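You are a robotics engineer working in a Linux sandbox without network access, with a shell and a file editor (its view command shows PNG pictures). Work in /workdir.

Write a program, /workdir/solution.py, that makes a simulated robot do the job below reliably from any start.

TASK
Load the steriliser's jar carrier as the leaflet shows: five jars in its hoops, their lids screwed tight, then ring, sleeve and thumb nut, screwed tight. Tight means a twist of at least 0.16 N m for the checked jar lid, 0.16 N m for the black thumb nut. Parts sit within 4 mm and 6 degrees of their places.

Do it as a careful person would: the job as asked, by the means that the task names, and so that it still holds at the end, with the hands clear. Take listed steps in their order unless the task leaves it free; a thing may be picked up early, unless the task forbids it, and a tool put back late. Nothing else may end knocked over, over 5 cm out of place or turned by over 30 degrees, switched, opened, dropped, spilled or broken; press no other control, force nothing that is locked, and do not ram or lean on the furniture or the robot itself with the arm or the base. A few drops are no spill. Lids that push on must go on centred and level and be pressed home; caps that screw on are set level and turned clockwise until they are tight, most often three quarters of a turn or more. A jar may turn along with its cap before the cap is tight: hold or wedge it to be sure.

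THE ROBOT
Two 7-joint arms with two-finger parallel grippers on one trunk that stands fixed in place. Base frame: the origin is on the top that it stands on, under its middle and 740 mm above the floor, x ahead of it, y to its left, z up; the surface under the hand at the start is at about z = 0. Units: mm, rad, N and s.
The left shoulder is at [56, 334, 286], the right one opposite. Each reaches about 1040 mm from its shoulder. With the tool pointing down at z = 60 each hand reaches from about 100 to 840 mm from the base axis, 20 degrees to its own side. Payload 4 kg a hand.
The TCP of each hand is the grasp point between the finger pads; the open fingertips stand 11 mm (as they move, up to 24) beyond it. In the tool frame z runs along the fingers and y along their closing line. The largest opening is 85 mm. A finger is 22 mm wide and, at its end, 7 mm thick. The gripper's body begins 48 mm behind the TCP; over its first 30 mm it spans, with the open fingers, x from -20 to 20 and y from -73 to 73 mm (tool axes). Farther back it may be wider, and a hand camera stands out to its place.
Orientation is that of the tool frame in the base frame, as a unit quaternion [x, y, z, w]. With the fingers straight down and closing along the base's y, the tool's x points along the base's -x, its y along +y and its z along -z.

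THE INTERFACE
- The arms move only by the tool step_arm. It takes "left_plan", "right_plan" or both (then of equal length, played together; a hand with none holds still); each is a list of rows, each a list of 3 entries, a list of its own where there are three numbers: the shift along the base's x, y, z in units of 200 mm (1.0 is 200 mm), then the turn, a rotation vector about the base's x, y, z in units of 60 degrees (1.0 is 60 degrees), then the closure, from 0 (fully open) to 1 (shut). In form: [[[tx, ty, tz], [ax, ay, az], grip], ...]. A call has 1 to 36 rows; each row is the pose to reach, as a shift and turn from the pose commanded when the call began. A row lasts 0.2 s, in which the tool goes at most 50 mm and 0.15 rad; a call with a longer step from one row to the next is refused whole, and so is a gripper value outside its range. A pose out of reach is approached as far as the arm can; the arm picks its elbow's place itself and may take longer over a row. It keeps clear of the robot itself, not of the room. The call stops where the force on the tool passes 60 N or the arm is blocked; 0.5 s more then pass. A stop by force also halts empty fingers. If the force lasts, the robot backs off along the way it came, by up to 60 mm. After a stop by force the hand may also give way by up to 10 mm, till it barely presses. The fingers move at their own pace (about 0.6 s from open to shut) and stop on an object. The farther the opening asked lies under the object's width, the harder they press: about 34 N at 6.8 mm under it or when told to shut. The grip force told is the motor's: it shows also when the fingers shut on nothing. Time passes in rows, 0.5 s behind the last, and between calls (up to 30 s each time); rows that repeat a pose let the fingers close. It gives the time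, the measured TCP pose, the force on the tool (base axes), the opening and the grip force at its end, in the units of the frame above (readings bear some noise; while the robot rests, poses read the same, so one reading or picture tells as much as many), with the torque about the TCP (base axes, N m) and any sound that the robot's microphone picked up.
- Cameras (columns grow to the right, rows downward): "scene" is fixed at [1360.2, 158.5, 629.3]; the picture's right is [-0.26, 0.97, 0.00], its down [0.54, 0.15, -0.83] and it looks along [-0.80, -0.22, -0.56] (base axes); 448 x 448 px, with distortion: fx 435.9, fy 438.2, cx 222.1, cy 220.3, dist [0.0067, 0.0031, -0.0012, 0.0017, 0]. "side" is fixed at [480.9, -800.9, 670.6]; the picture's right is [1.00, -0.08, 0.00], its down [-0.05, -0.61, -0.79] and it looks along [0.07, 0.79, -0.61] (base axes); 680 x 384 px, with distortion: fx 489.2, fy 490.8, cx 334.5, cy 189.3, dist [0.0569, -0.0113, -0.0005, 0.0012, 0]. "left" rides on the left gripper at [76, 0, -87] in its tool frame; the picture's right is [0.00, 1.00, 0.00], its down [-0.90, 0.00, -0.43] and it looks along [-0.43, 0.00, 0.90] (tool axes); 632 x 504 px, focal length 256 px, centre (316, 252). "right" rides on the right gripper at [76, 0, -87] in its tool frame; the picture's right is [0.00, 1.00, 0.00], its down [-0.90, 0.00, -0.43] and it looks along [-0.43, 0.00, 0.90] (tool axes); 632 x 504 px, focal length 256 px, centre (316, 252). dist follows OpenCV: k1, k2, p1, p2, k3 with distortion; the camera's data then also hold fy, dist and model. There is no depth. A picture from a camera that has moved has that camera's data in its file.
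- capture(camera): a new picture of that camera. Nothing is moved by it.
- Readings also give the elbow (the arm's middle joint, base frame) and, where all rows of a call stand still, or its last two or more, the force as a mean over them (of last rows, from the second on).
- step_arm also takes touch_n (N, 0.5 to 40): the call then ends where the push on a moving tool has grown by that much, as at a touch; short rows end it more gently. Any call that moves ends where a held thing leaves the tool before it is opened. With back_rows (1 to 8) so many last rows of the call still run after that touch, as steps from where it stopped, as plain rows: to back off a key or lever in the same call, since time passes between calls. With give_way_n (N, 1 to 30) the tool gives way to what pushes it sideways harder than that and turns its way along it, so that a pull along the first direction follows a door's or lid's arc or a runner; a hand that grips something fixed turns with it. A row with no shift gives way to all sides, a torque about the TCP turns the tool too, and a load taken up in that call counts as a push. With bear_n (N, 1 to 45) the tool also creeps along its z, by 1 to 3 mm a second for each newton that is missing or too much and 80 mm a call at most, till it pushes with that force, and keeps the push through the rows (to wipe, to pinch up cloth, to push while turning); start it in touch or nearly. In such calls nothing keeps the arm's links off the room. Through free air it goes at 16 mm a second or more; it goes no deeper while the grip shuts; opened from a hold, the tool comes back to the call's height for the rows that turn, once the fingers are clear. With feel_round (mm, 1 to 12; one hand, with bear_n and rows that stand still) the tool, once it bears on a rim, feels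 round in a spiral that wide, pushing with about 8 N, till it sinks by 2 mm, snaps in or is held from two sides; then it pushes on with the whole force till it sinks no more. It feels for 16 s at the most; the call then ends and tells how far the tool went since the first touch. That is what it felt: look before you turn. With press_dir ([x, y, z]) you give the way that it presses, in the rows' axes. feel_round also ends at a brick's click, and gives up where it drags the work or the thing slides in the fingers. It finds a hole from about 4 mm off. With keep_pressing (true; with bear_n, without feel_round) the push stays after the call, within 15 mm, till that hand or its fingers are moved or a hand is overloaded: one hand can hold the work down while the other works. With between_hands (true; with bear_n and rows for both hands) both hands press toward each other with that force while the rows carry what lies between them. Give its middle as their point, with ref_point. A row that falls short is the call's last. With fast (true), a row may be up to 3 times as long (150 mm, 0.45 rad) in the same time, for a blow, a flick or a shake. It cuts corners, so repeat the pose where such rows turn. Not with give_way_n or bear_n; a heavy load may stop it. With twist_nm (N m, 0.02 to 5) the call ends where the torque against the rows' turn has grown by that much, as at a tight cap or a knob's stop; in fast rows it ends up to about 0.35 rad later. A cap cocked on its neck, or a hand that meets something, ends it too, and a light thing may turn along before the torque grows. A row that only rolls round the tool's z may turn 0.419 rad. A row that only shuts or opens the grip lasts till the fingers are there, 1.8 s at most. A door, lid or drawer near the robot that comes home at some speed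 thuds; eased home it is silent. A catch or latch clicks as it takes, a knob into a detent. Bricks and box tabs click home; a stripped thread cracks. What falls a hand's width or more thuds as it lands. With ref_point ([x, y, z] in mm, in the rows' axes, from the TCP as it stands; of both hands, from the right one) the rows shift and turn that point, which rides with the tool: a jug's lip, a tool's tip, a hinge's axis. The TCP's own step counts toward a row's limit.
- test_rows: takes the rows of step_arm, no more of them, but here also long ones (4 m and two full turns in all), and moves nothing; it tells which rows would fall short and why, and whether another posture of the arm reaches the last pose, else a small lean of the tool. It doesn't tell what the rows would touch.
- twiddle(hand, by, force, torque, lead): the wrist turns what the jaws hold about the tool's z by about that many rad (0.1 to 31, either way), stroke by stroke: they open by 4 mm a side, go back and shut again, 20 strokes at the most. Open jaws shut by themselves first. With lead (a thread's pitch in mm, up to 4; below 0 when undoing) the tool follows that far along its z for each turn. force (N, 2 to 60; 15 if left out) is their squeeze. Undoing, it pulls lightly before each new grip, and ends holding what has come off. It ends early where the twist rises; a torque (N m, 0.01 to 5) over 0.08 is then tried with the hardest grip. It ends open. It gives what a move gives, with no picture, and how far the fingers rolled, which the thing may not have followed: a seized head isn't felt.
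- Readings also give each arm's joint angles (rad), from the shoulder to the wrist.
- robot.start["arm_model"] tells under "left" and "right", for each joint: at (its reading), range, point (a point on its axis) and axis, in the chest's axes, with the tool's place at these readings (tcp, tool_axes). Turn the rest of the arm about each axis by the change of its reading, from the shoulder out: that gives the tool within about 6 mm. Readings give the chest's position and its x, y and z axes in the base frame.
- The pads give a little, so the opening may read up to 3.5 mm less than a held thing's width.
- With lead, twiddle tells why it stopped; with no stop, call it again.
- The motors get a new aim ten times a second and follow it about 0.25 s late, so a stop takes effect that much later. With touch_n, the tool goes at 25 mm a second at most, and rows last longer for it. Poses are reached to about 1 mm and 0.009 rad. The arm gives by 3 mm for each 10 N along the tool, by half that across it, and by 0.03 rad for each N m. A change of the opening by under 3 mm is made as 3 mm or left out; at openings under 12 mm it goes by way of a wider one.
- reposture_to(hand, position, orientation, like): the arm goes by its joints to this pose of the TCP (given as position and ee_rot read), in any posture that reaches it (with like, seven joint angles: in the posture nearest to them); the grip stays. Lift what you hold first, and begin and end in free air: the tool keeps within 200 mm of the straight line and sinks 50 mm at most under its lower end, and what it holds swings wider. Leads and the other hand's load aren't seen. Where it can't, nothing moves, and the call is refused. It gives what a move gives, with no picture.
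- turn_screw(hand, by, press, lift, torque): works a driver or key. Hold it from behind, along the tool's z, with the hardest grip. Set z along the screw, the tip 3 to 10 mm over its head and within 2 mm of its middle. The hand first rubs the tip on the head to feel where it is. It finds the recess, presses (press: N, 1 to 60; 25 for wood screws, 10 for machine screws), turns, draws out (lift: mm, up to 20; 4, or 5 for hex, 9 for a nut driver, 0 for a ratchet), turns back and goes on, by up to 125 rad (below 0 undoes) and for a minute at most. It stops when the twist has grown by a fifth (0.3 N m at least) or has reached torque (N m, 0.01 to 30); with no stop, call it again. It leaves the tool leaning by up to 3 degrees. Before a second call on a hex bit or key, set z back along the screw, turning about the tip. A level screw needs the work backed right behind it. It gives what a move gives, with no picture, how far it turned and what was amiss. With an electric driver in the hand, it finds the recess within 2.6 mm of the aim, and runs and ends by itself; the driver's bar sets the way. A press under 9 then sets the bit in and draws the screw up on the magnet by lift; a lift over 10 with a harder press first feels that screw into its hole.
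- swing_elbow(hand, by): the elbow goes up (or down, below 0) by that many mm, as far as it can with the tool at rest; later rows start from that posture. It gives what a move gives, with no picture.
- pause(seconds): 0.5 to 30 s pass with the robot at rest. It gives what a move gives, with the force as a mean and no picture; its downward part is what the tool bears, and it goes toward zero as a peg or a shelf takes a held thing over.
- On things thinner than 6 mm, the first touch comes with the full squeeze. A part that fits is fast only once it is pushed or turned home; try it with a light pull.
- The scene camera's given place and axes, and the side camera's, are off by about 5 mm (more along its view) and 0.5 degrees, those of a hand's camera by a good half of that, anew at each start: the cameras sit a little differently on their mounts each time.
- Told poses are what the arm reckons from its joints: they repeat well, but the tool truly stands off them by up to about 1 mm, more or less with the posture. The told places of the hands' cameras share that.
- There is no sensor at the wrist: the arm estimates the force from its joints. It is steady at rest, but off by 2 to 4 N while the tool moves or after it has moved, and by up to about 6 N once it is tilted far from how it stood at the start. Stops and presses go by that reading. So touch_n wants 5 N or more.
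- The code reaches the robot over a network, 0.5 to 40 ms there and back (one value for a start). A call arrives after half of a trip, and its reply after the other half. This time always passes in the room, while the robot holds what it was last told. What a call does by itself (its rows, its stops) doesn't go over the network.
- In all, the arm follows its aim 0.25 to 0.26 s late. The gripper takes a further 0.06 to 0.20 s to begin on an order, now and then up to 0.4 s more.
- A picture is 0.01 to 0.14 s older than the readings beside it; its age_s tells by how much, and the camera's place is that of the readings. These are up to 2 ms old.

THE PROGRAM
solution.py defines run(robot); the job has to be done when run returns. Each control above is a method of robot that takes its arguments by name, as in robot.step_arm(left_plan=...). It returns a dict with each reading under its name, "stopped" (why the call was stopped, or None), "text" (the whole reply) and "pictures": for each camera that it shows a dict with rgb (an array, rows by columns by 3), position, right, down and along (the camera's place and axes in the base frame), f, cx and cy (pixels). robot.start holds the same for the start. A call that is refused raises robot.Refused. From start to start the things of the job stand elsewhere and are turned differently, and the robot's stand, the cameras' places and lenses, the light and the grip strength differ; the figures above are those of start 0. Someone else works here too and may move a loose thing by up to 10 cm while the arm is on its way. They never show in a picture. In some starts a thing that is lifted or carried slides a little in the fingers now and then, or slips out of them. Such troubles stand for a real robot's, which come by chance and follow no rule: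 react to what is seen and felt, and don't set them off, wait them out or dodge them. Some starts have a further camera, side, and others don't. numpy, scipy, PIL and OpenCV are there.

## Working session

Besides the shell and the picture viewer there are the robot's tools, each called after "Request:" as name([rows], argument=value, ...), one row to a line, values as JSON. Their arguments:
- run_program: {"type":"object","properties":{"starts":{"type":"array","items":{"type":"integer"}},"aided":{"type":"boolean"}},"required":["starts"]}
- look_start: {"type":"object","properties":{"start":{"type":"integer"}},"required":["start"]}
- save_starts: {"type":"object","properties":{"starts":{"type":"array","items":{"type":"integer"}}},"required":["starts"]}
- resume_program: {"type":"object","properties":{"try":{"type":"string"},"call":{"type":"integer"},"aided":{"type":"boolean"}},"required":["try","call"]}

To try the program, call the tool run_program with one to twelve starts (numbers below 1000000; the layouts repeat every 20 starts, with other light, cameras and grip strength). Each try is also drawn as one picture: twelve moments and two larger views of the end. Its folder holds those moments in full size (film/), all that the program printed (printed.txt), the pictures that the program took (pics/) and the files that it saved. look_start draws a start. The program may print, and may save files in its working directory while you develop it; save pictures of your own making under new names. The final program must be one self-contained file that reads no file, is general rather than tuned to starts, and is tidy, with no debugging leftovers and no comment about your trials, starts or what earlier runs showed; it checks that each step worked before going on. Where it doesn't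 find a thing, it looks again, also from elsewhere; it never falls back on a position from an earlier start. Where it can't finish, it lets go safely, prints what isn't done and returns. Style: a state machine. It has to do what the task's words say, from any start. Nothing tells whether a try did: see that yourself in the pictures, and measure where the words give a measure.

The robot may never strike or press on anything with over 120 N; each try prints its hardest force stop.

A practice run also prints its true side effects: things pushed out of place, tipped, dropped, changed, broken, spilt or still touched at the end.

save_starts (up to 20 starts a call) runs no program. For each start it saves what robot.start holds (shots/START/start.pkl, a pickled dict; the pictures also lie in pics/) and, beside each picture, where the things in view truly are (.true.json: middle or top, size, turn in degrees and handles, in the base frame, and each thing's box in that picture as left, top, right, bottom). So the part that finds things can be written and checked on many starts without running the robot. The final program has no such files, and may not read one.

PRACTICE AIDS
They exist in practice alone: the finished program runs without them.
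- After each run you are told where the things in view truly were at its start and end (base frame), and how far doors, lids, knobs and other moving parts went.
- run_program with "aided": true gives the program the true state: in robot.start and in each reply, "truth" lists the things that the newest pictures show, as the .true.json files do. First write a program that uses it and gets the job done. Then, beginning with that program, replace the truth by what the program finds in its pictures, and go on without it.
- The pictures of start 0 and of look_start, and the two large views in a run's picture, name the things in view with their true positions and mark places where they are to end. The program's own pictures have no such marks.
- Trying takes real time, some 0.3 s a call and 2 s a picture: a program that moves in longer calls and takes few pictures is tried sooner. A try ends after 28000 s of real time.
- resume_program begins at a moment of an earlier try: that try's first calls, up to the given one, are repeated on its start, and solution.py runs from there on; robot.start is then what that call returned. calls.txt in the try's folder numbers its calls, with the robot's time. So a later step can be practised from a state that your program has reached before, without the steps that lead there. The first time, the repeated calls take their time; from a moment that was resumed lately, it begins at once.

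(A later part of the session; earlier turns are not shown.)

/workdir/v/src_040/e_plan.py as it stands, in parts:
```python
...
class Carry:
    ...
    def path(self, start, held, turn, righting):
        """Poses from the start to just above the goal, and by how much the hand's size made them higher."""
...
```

Request:
run_program(starts=[212,213,214,215,216,217,218,219,220,221,222,224], aided=false)

```text
start 212: the program ran to its end; ended at 1345 s after 674 calls; force stops 0; side effects: none; picture: runs/040_start212/film.png
truly, at the start (base frame, mm): jar carrier middle [485.0, -130.0, 92.0], turned 90.0 degrees; small rillettes jar middle [580.0, -457.0, 45.0], turned 60.0 degrees; small rillettes jar middle [650.0, -345.0, 45.0], turned 90.0 degrees; small rillettes jar middle [678.0, -254.0, 45.0], turned 85.0 degrees; small rillettes jar middle [478.0, -415.0, 45.0], turned -53.0 degrees; small rillettes jar middle [528.0, -314.0, 45.0], turned 91.0 degrees; clamping ring middle [450.0, 139.0, 23.0], turned 84.0 degrees; wooden sleeve middle [609.0, 236.0, 20.0], turned 75.0 degrees; checked jar lid middle [672.0, -170.0, 17.0], turned -66.0 degrees; checked jar lid middle [697.0, -75.0, 15.0], turned 7.0 degrees; checked jar lid middle [655.0, 0.0, 17.0], turned 90.0 degrees; checked jar lid middle [622.0, 94.0, 17.0], turned 77.0 degrees; checked jar lid middle [612.0, 301.0, 5.0], turned -134.0 degrees; black thumb nut middle [682.0, 197.0, 21.0], turned -17.0 degrees; jar board middle [520.0, -130.0, 13.0], turned 90.0 degrees; leaflet middle [208.0, -2.0, 133.0], turned 96.0 degrees
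truly, at the end (base frame, mm): jar carrier middle [485.0, -130.0, 92.0], turned 90.0 degrees; small rillettes jar middle [540.0, -168.0, 53.0], turned 158.0 degrees; small rillettes jar middle [465.0, -191.0, 53.0], turned 83.0 degrees; small rillettes jar middle [465.0, -68.0, 53.0], turned -66.0 degrees; small rillettes jar middle [539.0, -90.0, 53.0], turned -64.0 degrees; small rillettes jar middle [420.0, -128.0, 53.0], turned 25.0 degrees; clamping ring middle [486.0, -129.0, 99.0], turned 90.0 degrees; wooden sleeve middle [486.0, -130.0, 130.0], turned 54.0 degrees; checked jar lid middle [420.0, -128.0, 83.0], turned 3.0 degrees; checked jar lid middle [465.0, -191.0, 83.0], turned 55.0 degrees; checked jar lid middle [539.0, -90.0, 83.0], turned 148.0 degrees; checked jar lid middle [465.0, -68.0, 83.0], turned 144.0 degrees; checked jar lid middle [540.0, -168.0, 83.0], turned -43.0 degrees; black thumb nut middle [485.0, -130.0, 160.0], turned -29.0 degrees
fetch: the jar is no longer where it was
The carrier is loaded. Twists in N m: lid 0.27, lid 0.50, lid 0.50, lid 0.50, lid 0.50, nut 0.25

start 213: the program ran to its end; ended at 1565 s after 759 calls; force stops 0; side effects: none; picture: runs/040_start213/film.png
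truly, at the start (base frame, mm): jar carrier middle [485.0, -30.0, 92.0], turned 90.0 degrees; small rillettes jar middle [614.0, -341.0, 45.0], turned 112.0 degrees; small rillettes jar middle [649.0, -230.0, 45.0], turned -90.0 degrees; small rillettes jar middle [566.0, -198.0, 45.0], turned -126.0 degrees; small rillettes jar middle [513.0, -299.0, 45.0], turned -41.0 degrees; small rillettes jar middle [468.0, -202.0, 45.0], turned -148.0 degrees; clamping ring middle [520.0, 176.0, 23.0], turned 90.0 degrees; wooden sleeve middle [548.0, 306.0, 32.0], turned -169.0 degrees; checked jar lid middle [698.0, -143.0, 15.0], turned 155.0 degrees; checked jar lid middle [679.0, 23.0, 17.0], turned -133.0 degrees; checked jar lid middle [655.0, 100.0, 17.0], turned 90.0 degrees; checked jar lid middle [655.0, 185.0, 17.0], turned 90.0 degrees; checked jar lid middle [678.0, 265.0, 17.0], turned 87.0 degrees; black thumb nut middle [450.0, 298.0, 21.0], turned -174.0 degrees; jar board middle [520.0, -30.0, 13.0], turned 90.0 degrees; leaflet middle [190.0, 10.0, 133.0], turned 93.0 degrees
truly, at the end (base frame, mm): jar carrier middle [485.0, -30.0, 92.0], turned 90.0 degrees; small rillettes jar middle [540.0, -69.0, 53.0], turned -49.0 degrees; small rillettes jar middle [465.0, -94.0, 53.0], turned -116.0 degrees; small rillettes jar middle [465.0, 33.0, 53.0], turned 118.0 degrees; small rillettes jar middle [540.0, 9.0, 53.0], turned -68.0 degrees; small rillettes jar middle [420.0, -30.0, 53.0], turned 145.0 degrees; clamping ring middle [486.0, -29.0, 99.0], turned 89.0 degrees; wooden sleeve middle [486.0, -30.0, 130.0], turned -169.0 degrees; checked jar lid middle [420.0, -30.0, 83.0], turned -114.0 degrees; checked jar lid middle [465.0, 33.0, 83.0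], turned -134.0 degrees; checked jar lid middle [540.0, 9.0, 83.0], turned 148.0 degrees; checked jar lid middle [540.0, -69.0, 83.0], turned 119.0 degrees; checked jar lid middle [465.0, -94.0, 83.0], turned 10.0 degrees; black thumb nut middle [485.0, -30.0, 160.0], turned -173.0 degrees
carry: the right hand did not get where it was sent (stopped in row 7 (right hand): the held thing left the tool; the commanded pose is now the measured one)
insert: the lid has shifted in the fingers
carry: the left hand did not get where it was sent (stopped in row 5 (left hand): the held thing left the tool; the commanded pose is now the measured one)
The carrier is loaded. Twists in N m: lid 0.50, lid 0.50, lid 0.50, lid 0.50, lid 0.44, nut 0.25

start 214: the program ran to its end; ended at 1336 s after 668 calls; force stops 0; side effects: none; picture: runs/040_start214/film.png
truly, at the start (base frame, mm): jar carrier middle [463.0, -10.0, 92.0], turned 45.0 degrees; small rillettes jar middle [290.0, -154.0, 45.0], turned -124.0 degrees; small rillettes jar middle [316.0, -313.0, 45.0], turned 142.0 degrees; small rillettes jar middle [354.0, -384.0, 45.0], turned -47.0 degrees; small rillettes jar middle [267.0, -258.0, 45.0], turned -125.0 degrees; small rillettes jar middle [356.0, -107.0, 45.0], turned 45.0 degrees; clamping ring middle [633.0, 110.0, 23.0], turned 45.0 degrees; wooden sleeve middle [771.0, 194.0, 20.0], turned 40.0 degrees; checked jar lid middle [555.0, -159.0, 17.0], turned 45.0 degrees; checked jar lid middle [615.0, -99.0, 17.0], turned 45.0 degrees; checked jar lid middle [692.0, -65.0, 17.0], turned 126.0 degrees; checked jar lid middle [735.0, 22.0, 17.0], turned 45.0 degrees; checked jar lid middle [695.0, 321.0, 5.0], turned -134.0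 degrees; black thumb nut middle [842.0, 188.0, 9.0], turned -166.0 degrees; leaflet middle [259.0, 225.0, 133.0], turned 53.0 degrees; jar board middle [488.0, -35.0, 13.0], turned 45.0 degrees
truly, at the end (base frame, mm): jar carrier middle [460.0, 42.0, 92.0], turned 46.0 degrees; small rillettes jar middle [401.0, 12.0, 53.0], turned 90.0 degrees; small rillettes jar middle [490.0, 102.0, 53.0], turned 118.0 degrees; small rillettes jar middle [472.0, -23.0, 53.0], turned -145.0 degrees; small rillettes jar middle [526.0, 33.0, 53.0], turned -167.0 degrees; small rillettes jar middle [412.0, 89.0, 53.0], turned -110.0 degrees; clamping ring middle [460.0, 43.0, 99.0], turned 44.0 degrees; wooden sleeve middle [460.0, 43.0, 130.0], turned 40.0 degrees; checked jar lid middle [472.0, -23.0, 83.0], turned 102.0 degrees; checked jar lid middle [401.0, 12.0, 83.0], turned -179.0 degrees; checked jar lid middle [412.0, 89.0, 83.0], turned -170.0 degrees; checked jar lid middle [526.0, 33.0, 83.0], turned -134.0 degrees; checked jar lid middle [490.0, 102.0, 83.0], turned -44.0 degrees; black thumb nut middle [460.0, 42.0, 160.0], turned -151.0 degrees; cheese mill presser middle [194.0, 725.0, 352.0], slid to -0.0 (shut 0.0, open 38.0); cheese mill lid middle [179.0, 740.0, 383.0], turned to -0.0 degrees (shut 0.0, open 100.0)
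truly, parts that move: cheese mill presser slides from 0 (shut) to 38 (open) mm: -0 at the start, -0 to -0 on the way, -0 at the end; cheese mill lid turns from 0 (shut) to 100 (open) degrees: -0 at the start, -0 to -0 on the way, -0 at the end
survey: the carrier is no longer where it was
The carrier is loaded. Twists in N m: lid 0.38, lid 0.50, lid 0.50, lid 0.50, lid 0.29, nut 0.25

start 215: the program ran to its end; ended at 1197 s after 630 calls; force stops 0; side effects: none; picture: runs/040_start215/film.png
truly, at the start (base frame, mm): jar carrier middle [487.0, -123.0, 92.0], turned 90.0 degrees; small rillettes jar middle [590.0, -361.0, 45.0], turned 91.0 degrees; small rillettes jar middle [677.0, -294.0, 45.0], turned -117.0 degrees; small rillettes jar middle [552.0, -287.0, 45.0], turned -173.0 degrees; small rillettes jar middle [461.0, -337.0, 45.0], turned -103.0 degrees; small rillettes jar middle [489.0, -424.0, 45.0], turned 16.0 degrees; clamping ring middle [521.0, 83.0, 23.0], turned 90.0 degrees; wooden sleeve middle [693.0, 254.0, 20.0], turned -131.0 degrees; checked jar lid middle [695.0, -149.0, 17.0], turned 78.0 degrees; checked jar lid middle [695.0, -44.0, 16.0], turned 135.0 degrees; checked jar lid middle [396.0, 91.0, 17.0], turned 18.0 degrees; checked jar lid middle [660.0, 77.0, 17.0], turned 94.0 degrees; checked jar lid middle [461.0, 281.0, 5.0], turned -173.0 degrees; black thumb nut middle [614.0, 202.0, 21.0], turned -167.0 degrees; leaflet middle [221.0, -43.0, 133.0], turned 89.0 degrees; jar board middle [522.0, -123.0, 13.0], turned 90.0 degrees
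truly, at the end (base frame, mm): jar carrier middle [487.0, -124.0, 92.0], turned 90.0 degrees; small rillettes jar middle [540.0, -83.0, 53.0], turned 67.0 degrees; small rillettes jar middle [468.0, -185.0, 53.0], turned 85.0 degrees; small rillettes jar middle [421.0, -125.0, 53.0], turned 26.0 degrees; small rillettes jar middle [466.0, -62.0, 53.0], turned -173.0 degrees; small rillettes jar middle [542.0, -161.0, 53.0], turned -86.0 degrees; clamping ring middle [487.0, -122.0, 99.0], turned 89.0 degrees; wooden sleeve middle [487.0, -124.0, 130.0], turned -145.0 degrees; checked jar lid middle [468.0, -185.0, 83.0], turned 93.0 degrees; checked jar lid middle [542.0, -161.0, 83.0], turned -14.0 degrees; checked jar lid middle [466.0, -62.0, 83.0], turned -13.0 degrees; checked jar lid middle [421.0, -125.0, 83.0], turned -86.0 degrees; checked jar lid middle [540.0, -83.0, 83.0], turned -38.0 degrees; black thumb nut middle [487.0, -124.0, 160.0], turned 151.0 degrees
The carrier is loaded. Twists in N m: lid 0.50, lid 0.50, lid 0.50, lid 0.50, lid 0.50, nut 0.25

start 216: the program ran to its end; ended at 1252 s after 656 calls; force stops 0; side effects: none; picture: runs/040_start216/film.png
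truly, at the start (base frame, mm): jar carrier middle [463.0, -11.0, 92.0], turned 45.0 degrees; small rillettes jar middle [257.0, -370.0, 27.0], turned -41.0 degrees; small rillettes jar middle [469.0, -291.0, 45.0], turned -46.0 degrees; small rillettes jar middle [317.0, -108.0, 45.0], turned -95.0 degrees; small rillettes jar middle [297.0, -212.0, 45.0], turned -152.0 degrees; small rillettes jar middle [395.0, -159.0, 45.0], turned 35.0 degrees; clamping ring middle [598.0, 223.0, 23.0], turned 141.0 degrees; wooden sleeve middle [798.0, 179.0, 20.0], turned 109.0 degrees; checked jar lid middle [555.0, -159.0, 17.0], turned 45.0 degrees; checked jar lid middle [583.0, -92.0, 17.0], turned 135.0 degrees; checked jar lid middle [691.0, 108.0, 17.0], turned 34.0 degrees; checked jar lid middle [735.0, 21.0, 17.0], turned 45.0 degrees; checked jar lid middle [756.0, 303.0, 5.0], turned -94.0 degrees; black thumb nut middle [823.0, 83.0, 21.0], turned 73.0 degrees; leaflet middle [293.0, 232.0, 133.0], turned 45.0 degrees; jar board middle [488.0, -35.0, 13.0], turned 45.0 degrees
truly, at the end (base frame, mm): jar carrier middle [464.0, -10.0, 92.0], turned 45.0 degrees; small rillettes jar middle [475.0, -75.0, 53.0], turned 29.0 degrees; small rillettes jar middle [530.0, -20.0, 53.0], turned -145.0 degrees; small rillettes jar middle [494.0, 50.0, 53.0], turned -132.0 degrees; small rillettes jar middle [404.0, -39.0, 53.0], turned -156.0 degrees; small rillettes jar middle [418.0, 36.0, 53.0], turned -16.0 degrees; clamping ring middle [463.0, -10.0, 99.0], turned 116.0 degrees; wooden sleeve middle [464.0, -10.0, 130.0], turned 114.0 degrees; checked jar lid middle [475.0, -75.0, 83.0], turned 106.0 degrees; checked jar lid middle [404.0, -39.0, 83.0], turned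 140.0 degrees; checked jar lid middle [494.0, 50.0, 83.0], turned 96.0 degrees; checked jar lid middle [418.0, 36.0, 83.0], turned 34.0 degrees; checked jar lid middle [530.0, -20.0, 83.0], turned -64.0 degrees; black thumb nut middle [464.0, -10.0, 160.0], turned 62.0 degrees; cheese mill crank middle [179.0, 733.0, 280.0], turned to -0.0 degrees (shut 0.0, open 360.0); cheese mill middle [179.0, 723.0, 245.0], turned -135.0 degrees
truly, parts that move: cheese mill crank turns from 0 (shut) to 360 (open) degrees: -0 at the start, -0 to -0 on the way, -0 at the end
The carrier is loaded. Twists in N m: lid 0.50, lid 0.50, lid 0.35, lid 0.50, lid 0.35, nut 0.25

start 217: the program ran to its end; ended at 1725 s after 902 calls; force stops 0; side effects: none; picture: runs/040_start217/film.png
truly, at the start (base frame, mm): jar carrier middle [522.0, 23.0, 92.0], turned -137.0 degrees; small rillettes jar middle [310.0, -120.0, 45.0], turned -105.0 degrees; small rillettes jar middle [457.0, -298.0, 45.0], turned 53.0 degrees; small rillettes jar middle [523.0, -184.0, 45.0], turned 45.0 degrees; small rillettes jar middle [304.0, -349.0, 27.0], turned 136.0 degrees; small rillettes jar middle [397.0, -177.0, 45.0], turned -147.0 degrees; clamping ring middle [669.0, 146.0, 23.0], turned 45.0 degrees; wooden sleeve middle [800.0, 253.0, 20.0], turned -41.0 degrees; checked jar lid middle [590.0, -124.0, 17.0], turned 45.0 degrees; checked jar lid middle [656.0, -76.0, 17.0], turned 126.0 degrees; checked jar lid middle [716.0, -20.0, 17.0], turned 75.0 degrees; checked jar lid middle [771.0, 57.0, 17.0], turned 45.0 degrees; checked jar lid middle [871.0, 224.0, 5.0], turned 154.0 degrees; black thumb nut middle [739.0, 306.0, 9.0], turned 167.0 degrees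; leaflet middle [253.0, 207.0, 133.0], turned 58.0 degrees; jar board middle [523.0, 0.0, 13.0], turned 45.0 degrees
truly, at the end (base frame, mm): jar carrier middle [523.0, 23.0, 92.0], turned -137.0 degrees; small rillettes jar middle [492.0, -36.0, 53.0], turned -159.0 degrees; small rillettes jar middle [584.0, 51.0, 53.0], turned -106.0 degrees; small rillettes jar middle [458.0, 36.0, 53.0], turned -38.0 degrees; small rillettes jar middle [569.0, -25.0, 53.0], turned 171.0 degrees; small rillettes jar middle [516.0, 88.0, 53.0], turned 88.0 degrees; clamping ring middle [523.0, 23.0, 99.0], turned 6.0 degrees; wooden sleeve middle [523.0, 22.0, 130.0], turned -52.0 degrees; checked jar lid middle [492.0, -36.0, 83.0], turned 137.0 degrees; checked jar lid middle [458.0, 36.0, 83.0], turned -47.0 degrees; checked jar lid middle [569.0, -25.0, 83.0], turned -22.0 degrees; checked jar lid middle [516.0, 88.0, 83.0], turned 80.0 degrees; checked jar lid middle [584.0, 51.0, 83.0], turned -161.0 degrees; black thumb nut middle [523.0, 23.0, 160.0], turned 178.0 degrees; cheese mill middle [214.0, 759.0, 245.0], turned -135.0 degrees; cheese dish middle [152.0, 697.0, 140.0], turned -135.0 degrees
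insert: the lid does not go down in its place
insert: the lid does not go down in its place
insert: the lid does not go down in its place
insert: the nut has shifted in the fingers
The carrier is loaded. Twists in N m: lid 0.50, lid 0.31, lid 0.50, lid 0.36, lid 0.50, nut 0.25

start 218: the program ran to its end; ended at 1331 s after 740 calls; force stops 0; side effects: none; picture: runs/040_start218/film.png
truly, at the start (base frame, mm): jar carrier middle [428.0, 25.0, 92.0], turned 45.0 degrees; small rillettes jar middle [244.0, -362.0, 27.0], turned 140.0 degrees; small rillettes jar middle [304.0, -78.0, 45.0], turned -38.0 degrees; small rillettes jar middle [279.0, -201.0, 45.0], turned 100.0 degrees; small rillettes jar middle [172.0, -291.0, 27.0], turned -45.0 degrees; small rillettes jar middle [444.0, -215.0, 45.0], turned 1.0 degrees; clamping ring middle [619.0, 173.0, 23.0], turned -33.0 degrees; wooden sleeve middle [718.0, 251.0, 20.0], turned -55.0 degrees; checked jar lid middle [520.0, -124.0, 17.0], turned 45.0 degrees; checked jar lid middle [580.0, -63.0, 17.0], turned 45.0 degrees; checked jar lid middle [640.0, -3.0, 17.0], turned 45.0 degrees; checked jar lid middle [728.0, 37.0, 17.0], turned -27.0 degrees; checked jar lid middle [760.0, 117.0, 17.0], turned 45.0 degrees; black thumb nut middle [800.0, 166.0, 9.0], turned 132.0 degrees; jar board middle [453.0, 0.0, 13.0], turned 45.0 degrees; leaflet middle [212.0, 181.0, 133.0], turned 42.0 degrees
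truly, at the end (base frame, mm): jar carrier middle [429.0, 25.0, 92.0], turned 45.0 degrees; small rillettes jar middle [495.0, 15.0, 53.0], turned 101.0 degrees; small rillettes jar middle [382.0, 73.0, 53.0], turned -118.0 degrees; small rillettes jar middle [460.0, 84.0, 53.0], turned -54.0 degrees; small rillettes jar middle [440.0, -39.0, 53.0], turned 35.0 degrees; small rillettes jar middle [369.0, -6.0, 53.0], turned -156.0 degrees; clamping ring middle [430.0, 24.0, 99.0], turned -27.0 degrees; wooden sleeve middle [429.0, 25.0, 130.0], turned -83.0 degrees; checked jar lid middle [369.0, -6.0, 83.0], turned 29.0 degrees; checked jar lid middle [440.0, -39.0, 83.0], turned 110.0 degrees; checked jar lid middle [382.0, 73.0, 83.0], turned 169.0 degrees; checked jar lid middle [460.0, 84.0, 83.0], turned 9.0 degrees; checked jar lid middle [495.0, 15.0, 83.0], turned 135.0 degrees; black thumb nut middle [429.0, 25.0, 160.0], turned 132.0 degrees; cheese mill lid middle [144.0, 775.0, 383.0], turned to -0.0 degrees (shut 0.0, open 100.0); cheese mill crank middle [143.0, 769.0, 280.0], turned to -0.0 degrees (shut 0.0, open 360.0)
truly, parts that move: cheese mill lid turns from 0 (shut) to 100 (open) degrees: -0 at the start, -0 to -0 on the way, -0 at the end; cheese mill crank turns from 0 (shut) to 360 (open) degrees: -0 at the start, -0 to -0 on the way, -0 at the end
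The carrier is loaded. Twists in N m: lid 0.50, lid 0.50, lid 0.49, lid 0.50, lid 0.50, nut 0.25

start 219: the program ran to its end; ended at 1364 s after 693 calls; force stops 0; side effects: none; picture: runs/040_start219/film.png
truly, at the start (base frame, mm): jar carrier middle [463.0, -10.0, 92.0], turned 45.0 degrees; small rillettes jar middle [299.0, -326.0, 45.0], turned 14.0 degrees; small rillettes jar middle [442.0, -298.0, 45.0], turned -69.0 degrees; small rillettes jar middle [488.0, -219.0, 45.0], turned 45.0 degrees; small rillettes jar middle [296.0, -202.0, 45.0], turned 39.0 degrees; small rillettes jar middle [330.0, -88.0, 45.0], turned -122.0 degrees; clamping ring middle [564.0, 186.0, 23.0], turned 123.0 degrees; wooden sleeve middle [805.0, 211.0, 20.0], turned -27.0 degrees; checked jar lid middle [555.0, -159.0, 17.0], turned 45.0 degrees; checked jar lid middle [615.0, -99.0, 17.0], turned 45.0 degrees; checked jar lid middle [700.0, -74.0, 15.0], turned -12.0 degrees; checked jar lid middle [670.0, 26.0, 17.0], turned -166.0 degrees; checked jar lid middle [854.0, 88.0, 12.0], turned -162.0 degrees; black thumb nut middle [745.0, 248.0, 9.0], turned 113.0 degrees; jar board middle [488.0, -35.0, 13.0], turned 45.0 degrees; leaflet middle [250.0, 206.0, 133.0], turned 35.0 degrees
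truly, at the end (base frame, mm): jar carrier middle [464.0, -10.0, 92.0], turned 45.0 degrees; small rillettes jar middle [475.0, -76.0, 53.0], turned -114.0 degrees; small rillettes jar middle [530.0, -20.0, 53.0], turned 170.0 degrees; small rillettes jar middle [494.0, 49.0, 53.0], turned -80.0 degrees; small rillettes jar middle [406.0, -41.0, 53.0], turned -46.0 degrees; small rillettes jar middle [417.0, 35.0, 53.0], turned 167.0 degrees; clamping ring middle [464.0, -10.0, 99.0], turned 117.0 degrees; wooden sleeve middle [464.0, -10.0, 130.0], turned -56.0 degrees; checked jar lid middle [406.0, -41.0, 83.0], turned 44.0 degrees; checked jar lid middle [475.0, -76.0, 83.0], turned 138.0 degrees; checked jar lid middle [530.0, -20.0, 83.0], turned -81.0 degrees; checked jar lid middle [494.0, 49.0, 83.0], turned -176.0 degrees; checked jar lid middle [417.0, 35.0, 83.0], turned 46.0 degrees; black thumb nut middle [464.0, -10.0, 160.0], turned 84.0 degrees; cheese mill middle [178.0, 723.0, 245.0], turned -135.0 degrees; nutcracker lever middle [324.0, 829.0, 286.0], turned to 0.0 degrees (shut 0.0, open 77.0)
truly, parts that move: nutcracker lever turns from 0 (shut) to 77 (open) degrees: 0 at the start, 0 to 0 on the way, 0 at the end
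fetch: the right fingers met something on their way
The carrier is loaded. Twists in N m: lid 0.50, lid 0.50, lid 0.50, lid 0.50, lid 0.50, nut 0.25

start 220: the program ran to its end; ended at 1379 s after 730 calls; force stops 0; side effects: none; picture: runs/040_start220/film.png
truly, at the start (base frame, mm): jar carrier middle [463.0, -10.0, 92.0], turned 45.0 degrees; small rillettes jar middle [308.0, -126.0, 45.0], turned 91.0 degrees; small rillettes jar middle [258.0, -248.0, 45.0], turned -28.0 degrees; small rillettes jar middle [488.0, -219.0, 45.0], turned 45.0 degrees; small rillettes jar middle [329.0, -309.0, 45.0], turned -168.0 degrees; small rillettes jar middle [357.0, -207.0, 45.0], turned 15.0 degrees; clamping ring middle [567.0, 197.0, 23.0], turned 42.0 degrees; wooden sleeve middle [865.0, 90.0, 20.0], turned 64.0 degrees; checked jar lid middle [555.0, -159.0, 17.0], turned 45.0 degrees; checked jar lid middle [631.0, -111.0, 17.0], turned -144.0 degrees; checked jar lid middle [685.0, 77.0, 17.0], turned -48.0 degrees; checked jar lid middle [761.0, -11.0, 15.0], turned -89.0 degrees; checked jar lid middle [787.0, 316.0, 5.0], turned -33.0 degrees; black thumb nut middle [705.0, 252.0, 11.0], turned -80.0 degrees; leaflet middle [275.0, 186.0, 133.0], turned 42.0 degrees; jar board middle [488.0, -35.0, 13.0], turned 45.0 degrees
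truly, at the end (base frame, mm): jar carrier middle [463.0, -10.0, 92.0], turned 45.0 degrees; small rillettes jar middle [418.0, 37.0, 53.0], turned -22.0 degrees; small rillettes jar middle [474.0, -76.0, 53.0], turned -95.0 degrees; small rillettes jar middle [492.0, 49.0, 53.0], turned -148.0 degrees; small rillettes jar middle [530.0, -20.0, 53.0], turned 34.0 degrees; small rillettes jar middle [404.0, -39.0, 53.0], turned -65.0 degrees; clamping ring middle [465.0, -10.0, 99.0], turned 45.0 degrees; wooden sleeve middle [463.0, -10.0, 130.0], turned 53.0 degrees; checked jar lid middle [404.0, -39.0, 83.0], turned 109.0 degrees; checked jar lid middle [474.0, -76.0, 83.0], turned -116.0 degrees; checked jar lid middle [418.0, 37.0, 83.0], turned 104.0 degrees; checked jar lid middle [492.0, 49.0, 83.0], turned 29.0 degrees; checked jar lid middle [530.0, -20.0, 83.0], turned -62.0 degrees; black thumb nut middle [463.0, -10.0, 160.0], turned -81.0 degrees; cheese mill presser middle [194.0, 725.0, 352.0], slid to -0.0 (shut 0.0, open 38.0); cheese mill lid middle [179.0, 740.0, 383.0], turned to -0.0 degrees (shut 0.0, open 100.0)
truly, parts that move: cheese mill presser slides from 0 (shut) to 38 (open) mm: -0 at the start, -0 to -0 on the way, -0 at the end; cheese mill lid turns from 0 (shut) to 100 (open) degrees: -0 at the start, -0 to -0 on the way, -0 at the end
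insert: the right hand did not get where it was sent (stopped in row 7 (right hand): the held thing left the tool; the commanded pose is now the measured one)
The carrier is loaded. Twists in N m: lid 0.32, lid 0.50, lid 0.50, lid 0.62, lid 0.50, nut 0.25

start 221: the program ran to its end; ended at 1333 s after 685 calls; force stops 0; side effects: none; picture: runs/040_start221/film.png
truly, at the start (base frame, mm): jar carrier middle [534.0, 60.0, 92.0], turned 45.0 degrees; small rillettes jar middle [383.0, -267.0, 45.0], turned 58.0 degrees; small rillettes jar middle [639.0, -74.0, 45.0], turned 135.0 degrees; small rillettes jar middle [583.0, -131.0, 45.0], turned -54.0 degrees; small rillettes jar middle [334.0, -170.0, 45.0], turned 143.0 degrees; small rillettes jar middle [467.0, -120.0, 45.0], turned 45.0 degrees; clamping ring middle [704.0, 181.0, 23.0], turned 45.0 degrees; wooden sleeve middle [923.0, 128.0, 9.0], turned -119.0 degrees; checked jar lid middle [366.0, -83.0, 17.0], turned -168.0 degrees; checked jar lid middle [686.0, -28.0, 17.0], turned 45.0 degrees; checked jar lid middle [762.0, 23.0, 17.0], turned 141.0 degrees; checked jar lid middle [856.0, 80.0, 14.0], turned 140.0 degrees; checked jar lid middle [752.0, 425.0, 5.0], turned -11.0 degrees; black thumb nut middle [857.0, 294.0, 9.0], turned -96.0 degrees; leaflet middle [308.0, 216.0, 133.0], turned 50.0 degrees; jar board middle [559.0, 35.0, 13.0], turned 45.0 degrees
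truly, at the end (base frame, mm): jar carrier middle [534.0, 60.0, 92.0], turned 45.0 degrees; small rillettes jar middle [600.0, 49.0, 53.0], turned -57.0 degrees; small rillettes jar middle [487.0, 105.0, 53.0], turned -24.0 degrees; small rillettes jar middle [564.0, 118.0, 53.0], turned -154.0 degrees; small rillettes jar middle [545.0, -6.0, 53.0], turned -18.0 degrees; small rillettes jar middle [477.0, 30.0, 53.0], turned -8.0 degrees; clamping ring middle [535.0, 61.0, 99.0], turned 44.0 degrees; wooden sleeve middle [534.0, 59.0, 130.0], turned 84.0 degrees; checked jar lid middle [545.0, -6.0, 83.0], turned 130.0 degrees; checked jar lid middle [477.0, 30.0, 83.0], turned 91.0 degrees; checked jar lid middle [487.0, 105.0, 83.0], turned -100.0 degrees; checked jar lid middle [600.0, 49.0, 83.0], turned -145.0 degrees; checked jar lid middle [564.0, 118.0, 83.0], turned 48.0 degrees; black thumb nut middle [534.0, 60.0, 160.0], turned -125.0 degrees; spinner lid middle [-5.0, 627.0, 243.0], turned to -0.0 degrees (shut 0.0, open 95.0); spinner crank middle [-37.0, 592.0, 282.0], turned to -0.0 degrees (shut 0.0, open 360.0)
truly, parts that move: spinner lid turns from 0 (shut) to 95 (open) degrees: -0 at the start, -0 to -0 on the way, -0 at the end; spinner crank turns from 0 (shut) to 360 (open) degrees: -0 at the start, -0 to -0 on the way, -0 at the end
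The carrier is loaded. Twists in N m: lid 0.50, lid 0.50, lid 0.50, lid 0.65, lid 0.50, nut 0.25

start 222: the program ran to its end; ended at 1227 s after 638 calls; force stops 0; side effects: none; picture: runs/040_start222/film.png
truly, at the start (base frame, mm): jar carrier middle [497.0, -46.0, 92.0], turned 91.0 degrees; small rillettes jar middle [501.0, -232.0, 45.0], turned -100.0 degrees; small rillettes jar middle [698.0, -251.0, 45.0], turned -104.0 degrees; small rillettes jar middle [687.0, -343.0, 45.0], turned -146.0 degrees; small rillettes jar middle [541.0, -355.0, 45.0], turned -153.0 degrees; small rillettes jar middle [672.0, -166.0, 45.0], turned -97.0 degrees; clamping ring middle [527.0, 161.0, 23.0], turned 91.0 degrees; wooden sleeve middle [451.0, 264.0, 32.0], turned -75.0 degrees; checked jar lid middle [650.0, -72.0, 17.0], turned -16.0 degrees; checked jar lid middle [665.0, 3.0, 17.0], turned 91.0 degrees; checked jar lid middle [664.0, 88.0, 17.0], turned 91.0 degrees; checked jar lid middle [662.0, 173.0, 17.0], turned 91.0 degrees; checked jar lid middle [685.0, 346.0, 5.0], turned 111.0 degrees; black thumb nut middle [614.0, 359.0, 9.0], turned 176.0 degrees; jar board middle [532.0, -45.0, 13.0], turned 91.0 degrees; leaflet middle [211.0, 17.0, 133.0], turned 82.0 degrees
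truly, at the end (base frame, mm): jar carrier middle [497.0, -46.0, 92.0], turned 91.0 degrees; small rillettes jar middle [432.0, -46.0, 53.0], turned -167.0 degrees; small rillettes jar middle [478.0, -110.0, 53.0], turned -158.0 degrees; small rillettes jar middle [551.0, -84.0, 53.0], turned 147.0 degrees; small rillettes jar middle [551.0, -6.0, 53.0], turned 51.0 degrees; small rillettes jar middle [477.0, 17.0, 53.0], turned 106.0 degrees; clamping ring middle [497.0, -45.0, 99.0], turned 91.0 degrees; wooden sleeve middle [497.0, -46.0, 130.0], turned -69.0 degrees; checked jar lid middle [432.0, -46.0, 83.0], turned 48.0 degrees; checked jar lid middle [551.0, -6.0, 83.0], turned 154.0 degrees; checked jar lid middle [477.0, 17.0, 83.0], turned -118.0 degrees; checked jar lid middle [551.0, -84.0, 83.0], turned 109.0 degrees; checked jar lid middle [478.0, -110.0, 83.0], turned -154.0 degrees; black thumb nut middle [497.0, -46.0, 160.0], turned 165.0 degrees
fetch: the left fingers did not close on the nut
The carrier is loaded. Twists in N m: lid 0.29, lid 0.33, lid 0.50, lid 0.50, lid 0.25, nut 0.25

start 224: the program ran to its end; ended at 1448 s after 771 calls; force stops 0; side effects: none; picture: runs/040_start224/film.png
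truly, at the start (base frame, mm): jar carrier middle [463.0, -10.0, 92.0], turned 45.0 degrees; small rillettes jar middle [331.0, -325.0, 45.0], turned 69.0 degrees; small rillettes jar middle [413.0, -284.0, 45.0], turned -54.0 degrees; small rillettes jar middle [489.0, -201.0, 45.0], turned 34.0 degrees; small rillettes jar middle [274.0, -228.0, 45.0], turned -51.0 degrees; small rillettes jar middle [281.0, -128.0, 45.0], turned 136.0 degrees; clamping ring middle [633.0, 110.0, 23.0], turned 45.0 degrees; wooden sleeve middle [779.0, 207.0, 20.0], turned 64.0 degrees; checked jar lid middle [555.0, -159.0, 17.0], turned 45.0 degrees; checked jar lid middle [615.0, -99.0, 17.0], turned 45.0 degrees; checked jar lid middle [681.0, -65.0, 17.0], turned -122.0 degrees; checked jar lid middle [752.0, 9.0, 17.0], turned -33.0 degrees; checked jar lid middle [680.0, 308.0, 5.0], turned 138.0 degrees; black thumb nut middle [795.0, 96.0, 21.0], turned 130.0 degrees; jar board middle [488.0, -35.0, 13.0], turned 45.0 degrees; leaflet middle [242.0, 193.0, 133.0], turned 44.0 degrees
truly, at the end (base frame, mm): jar carrier middle [464.0, -10.0, 92.0], turned 45.0 degrees; small rillettes jar middle [475.0, -75.0, 53.0], turned -44.0 degrees; small rillettes jar middle [493.0, 50.0, 53.0], turned -169.0 degrees; small rillettes jar middle [416.0, 37.0, 53.0], turned -66.0 degrees; small rillettes jar middle [530.0, -20.0, 53.0], turned -106.0 degrees; small rillettes jar middle [405.0, -39.0, 53.0], turned 23.0 degrees; clamping ring middle [464.0, -9.0, 99.0], turned 45.0 degrees; wooden sleeve middle [464.0, -10.0, 130.0], turned 63.0 degrees; checked jar lid middle [405.0, -39.0, 83.0], turned 152.0 degrees; checked jar lid middle [475.0, -75.0, 83.0], turned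 76.0 degrees; checked jar lid middle [416.0, 37.0, 83.0], turned 13.0 degrees; checked jar lid middle [530.0, -20.0, 83.0], turned 117.0 degrees; checked jar lid middle [493.0, 50.0, 83.0], turned -160.0 degrees; black thumb nut middle [464.0, -10.0, 160.0], turned 102.0 degrees; cheese mill middle [178.0, 723.0, 245.0], turned -135.0 degrees; nutcracker lever middle [324.0, 829.0, 286.0], turned to 0.0 degrees (shut 0.0, open 77.0)
truly, parts that move: nutcracker lever turns from 0 (shut) to 77 (open) degrees: 0 at the start, 0 to 0 on the way, 0 at the end
insert: the lid has shifted in the fingers
hold_jar: reposture_to was refused: it found no way there; nothing moved
The carrier is loaded. Twists in N m: lid 0.50, lid 0.50, lid 0.50, lid 0.50, lid 0.50, nut 0.25
```

```bash
cd /workdir && md5sum solution.py v/solution_040.py && ls runs | tail -14 && ls runs/040_start212 runs/040_start212/film | head -40 && ls runs/040_start212/pics | tail -4; cp -rl runs/040_* v/data/ 2>/dev/null; for d in runs/040_*; do echo "$d: $(tail -1 $d/printed.txt)"; done
```

```text
10e6f90b9b711261659570cbb58dd880  solution.py
10e6f90b9b711261659570cbb58dd880  v/solution_040.py
038_start200
039_start200
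040_start212
040_start213
040_start214
040_start215
040_start216
040_start217
040_start218
040_start219
040_start220
040_start221
040_start222
040_start224
runs/040_start212:
calls.txt
film
film.png
pics
printed.txt
solution.py

runs/040_start212/film:
00_0s.png
01_56s.png
02_93s.png
03_151s.png
04_216s.png
05_314s.png
06_390s.png
07_537s.png
08_740s.png
09_968s.png
10_1074s.png
11_1345s.png
723_left.json
723_left.png
725_left.json
725_left.png
runs/040_start212: The carrier is loaded. Twists in N m: lid 0.27, lid 0.50, lid 0.50, lid 0.50, lid 0.50, nut 0.25
runs/040_start213: The carrier is loaded. Twists in N m: lid 0.50, lid 0.50, lid 0.50, lid 0.50, lid 0.44, nut 0.25
runs/040_start214: The carrier is loaded. Twists in N m: lid 0.38, lid 0.50, lid 0.50, lid 0.50, lid 0.29, nut 0.25
runs/040_start215: The carrier is loaded. Twists in N m: lid 0.50, lid 0.50, lid 0.50, lid 0.50, lid 0.50, nut 0.25
runs/040_start216: The carrier is loaded. Twists in N m: lid 0.50, lid 0.50, lid 0.35, lid 0.50, lid 0.35, nut 0.25
runs/040_start217: The carrier is loaded. Twists in N m: lid 0.50, lid 0.31, lid 0.50, lid 0.36, lid 0.50, nut 0.25
runs/040_start218: The carrier is loaded. Twists in N m: lid 0.50, lid 0.50, lid 0.49, lid 0.50, lid 0.50, nut 0.25
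runs/040_start219: The carrier is loaded. Twists in N m: lid 0.50, lid 0.50, lid 0.50, lid 0.50, lid 0.50, nut 0.25
runs/040_start220: The carrier is loaded. Twists in N m: lid 0.32, lid 0.50, lid 0.50, lid 0.62, lid 0.50, nut 0.25
runs/040_start221: The carrier is loaded. Twists in N m: lid 0.50, lid 0.50, lid 0.50, lid 0.65, lid 0.50, nut 0.25
runs/040_start222: The carrier is loaded. Twists in N m: lid 0.29, lid 0.33, lid 0.50, lid 0.50, lid 0.25, nut 0.25
runs/040_start224: The carrier is loaded. Twists in N m: lid 0.50, lid 0.50, lid 0.50, lid 0.50, lid 0.50, nut 0.25
```

View /workdir/runs/040_start217/film.png

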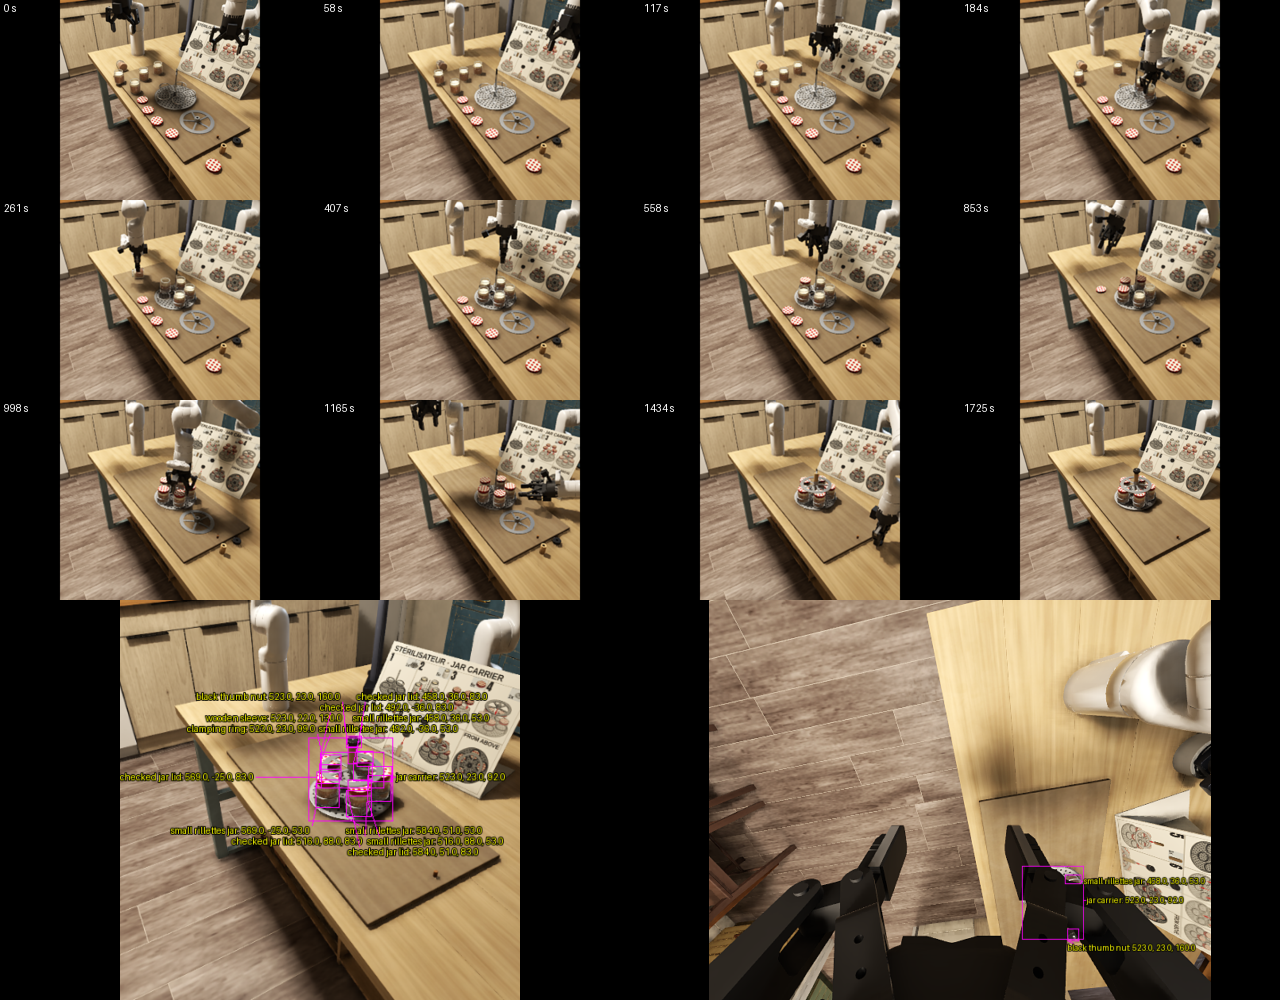

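```bash
cd /workdir && cat > dev/ends040.py <<'EOF'
import numpy as np
# true end states as told by run 040: carrier (x,y,yaw), jars, ring (x,y,yaw), sleeve, nut. Lids had the jars' x,y; all heights were 53/83/99/130/160
E={212:((485,-130,90),[(540,-168),(465,-191),(465,-68),(539,-90),(420,-128)],(486,-129,90),(486,-130),(485,-130)),
213:((485,-30,90),[(540,-69),(465,-94),(465,33),(540,9),(420,-30)],(486,-29,89),(486,-30),(485,-30)),
214:((460,42,46),[(401,12),(490,102),(472,-23),(526,33),(412,89)],(460,43,44),(460,43),(460,42)),
215:((487,-124,90),[(540,-83),(468,-185),(421,-125),(466,-62),(542,-161)],(487,-122,89),(487,-124),(487,-124)),
216:((464,-10,45),[(475,-75),(530,-20),(494,50),(404,-39),(418,36)],(463,-10,116),(464,-10),(464,-10)),
217:((523,23,-137),[(492,-36),(584,51),(458,36),(569,-25),(516,88)],(523,23,6),(523,22),(523,23)),
218:((429,25,45),[(495,15),(382,73),(460,84),(440,-39),(369,-6)],(430,24,-27),(429,25),(429,25)),
219:((464,-10,45),[(475,-76),(530,-20),(494,49),(406,-41),(417,35)],(464,-10,117),(464,-10),(464,-10)),
220:((463,-10,45),[(418,37),(474,-76),(492,49),(530,-20),(404,-39)],(465,-10,45),(463,-10),(463,-10)),
221:((534,60,45),[(600,49),(487,105),(564,118),(545,-6),(477,30)],(535,61,44),(534,59),(534,60)),
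222:((497,-46,91),[(432,-46),(478,-110),(551,-84),(551,-6),(477,17)],(497,-45,91),(497,-46),(497,-46)),
224:((464,-10,45),[(475,-75),(493,50),(416,37),(530,-20),(405,-39)],(464,-9,45),(464,-10),(464,-10))}
for s,(c,jars,r,sl,n) in E.items():
    C=complex(*c[:2]); hoops=[C+66*np.exp(1j*np.radians(c[2]+90+72*k)) for k in range(5)]
    d=[min(abs(complex(*j)-h) for h in hoops) for j in jars]
    print(s,'jar max %.1f'%max(d),'ring %.1f'%abs(complex(*r[:2])-C),'ring turn %d'%((r[2]-c[2]+36)%72-36),'sleeve %.1f'%abs(complex(*sl)-C),'nut %.1f'%abs(complex(*n)-C))
EOF
python3 dev/ends040.py
python3 - <<'EOF'
import glob,os
from PIL import Image, ImageDraw
ds=sorted(glob.glob('/workdir/runs/040_*')); W,H=380,303
m=Image.new('RGB',(4*W,3*H))
for i,d in enumerate(ds):
    f=sorted(glob.glob(d+'/pics/*.png'),key=lambda p:int(os.path.basename(p).split('_')[0]))[-1]
    im=Image.open(f).convert('RGB').crop((70,10,570,409)).resize((W,H)); ImageDraw.Draw(im).text((4,4),d[-3:],fill='yellow'); m.paste(im,(i%4*W,i//4*H))
m.save('/workdir/v/ends040.png')
EOF
```

```text
212 jar max 2.2 ring 1.4 ring turn 0 sleeve 1.0 nut 0.0
213 jar max 1.6 ring 1.4 ring turn -1 sleeve 1.0 nut 0.0
214 jar max 1.3 ring 1.0 ring turn -2 sleeve 1.0 nut 0.0
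215 jar max 2.4 ring 2.0 ring turn -1 sleeve 0.0 nut 0.0
216 jar max 1.5 ring 1.0 ring turn -1 sleeve 0.0 nut 0.0
217 jar max 1.6 ring 0.0 ring turn -1 sleeve 1.0 nut 0.0
218 jar max 1.6 ring 1.4 ring turn 0 sleeve 0.0 nut 0.0
219 jar max 1.7 ring 0.0 ring turn 0 sleeve 0.0 nut 0.0
220 jar max 1.8 ring 2.0 ring turn 0 sleeve 0.0 nut 0.0
221 jar max 1.8 ring 1.4 ring turn -1 sleeve 1.0 nut 0.0
222 jar max 1.6 ring 1.0 ring turn 0 sleeve 0.0 nut 0.0
224 jar max 1.5 ring 1.0 ring turn 0 sleeve 0.0 nut 0.0
```

View /workdir/v/ends040.png

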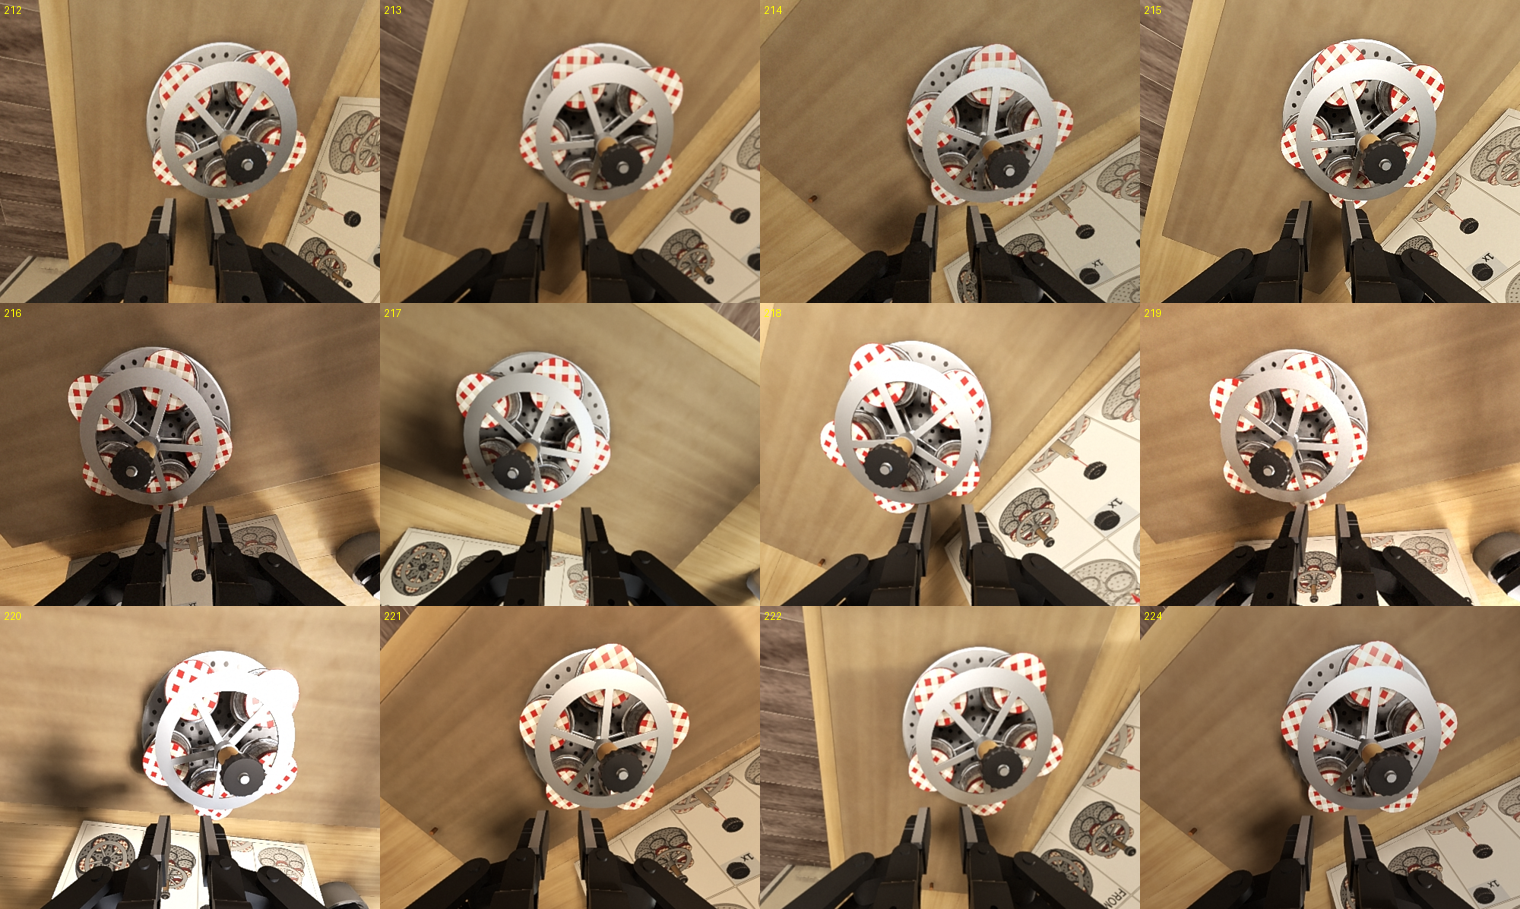

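```bash
cd /workdir && cat dev/sheet.py | head -30; echo; sed -n 1,42p runs/040_start214/calls.txt | awk '{printf "%s:%s:%s ",$1,$2,substr($4,1,4)}'; echo; ls runs/040_start214/pics/*.png | head -16 | xargs -n1 basename | tr '\n' ' '; echo; ls runs/040_start214/film; head -c 600 runs/040_start214/pics/$(ls runs/040_start214/pics | grep json | sed -n 6p)
```

```text
import sys
from PIL import Image,ImageDraw
d=sys.argv[1]; names=sys.argv[2:]; ims=[]
for n in names:
    n,_,c=n.partition(':')
    im=Image.open('/workdir/runs/%s/pics/%s_%s.png'%(d,n[:-1].zfill(3),'left' if n[-1]=='l' else 'right')).convert('RGB')
    if c: x,y,w=map(int,c.split(',')); im=im.crop((x-w//2,y-int(w*.4),x+w//2,y+int(w*.4)))
    im=im.resize((500,400),Image.LANCZOS); ImageDraw.Draw(im).text((4,4),n,fill=(255,255,0)); ims.append(im)
k=min(3,len(ims)); S=Image.new('RGB',(500*k,400*((len(ims)+k-1)//k)))
for i,im in enumerate(ims): S.paste(im,(i%k*500,i//k*400))
S.save('/workdir/v/t.png')

1:1.3:step 2:2.0:step 3:16.5:repo 4:19.3:repo 5:25.9:repo 6:25.9:capt 7:34.5:repo 8:34.5:capt 9:37.6:repo 10:37.6:capt 11:42.0:repo 12:49.0:repo 13:49.0:capt 14:57.6:repo 15:57.6:capt 16:62.7:repo 17:64.5:repo 18:66.9:repo 19:66.9:capt 20:81.5:repo 21:81.5:capt 22:88.2:repo 23:88.2:capt 24:94.7:repo 25:94.7:capt 26:95.9:repo 27:95.9:capt 28:96.8:step 29:96.9:capt 30:102.9:repo 31:102.9:capt 32:110.0:repo 33:110.0:capt 34:111.9:repo 35:111.9:capt 36:115.3:repo 37:121.9:repo 38:121.9:capt 39:129.7:repo 40:129.7:capt 41:131.7:repo 42:131.7:capt 
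000_left.png 000_right.png 000_scene.png 000_side.png 008_right.png 011_right.png 013_right.png 018_left.png 021_left.png 026_left.png 029_left.png 032_left.png 035_left.png 037_left.png 039_left.png 042_left.png 
00_0s.png
01_58s.png
02_95s.png
03_156s.png
04_232s.png
05_326s.png
06_404s.png
07_555s.png
08_686s.png
09_946s.png
10_1105s.png
11_1336s.png
{"position": [521.3, -317.2, 393.2], "right": [-0.6447, 0.7644, -0.001], "down": [0.6237, 0.5267, 0.5775], "along": [0.442, 0.3717, -0.8164], "f": 256.2, "cx": 316.0, "cy": 252.0, "age_s": 0.035}
```

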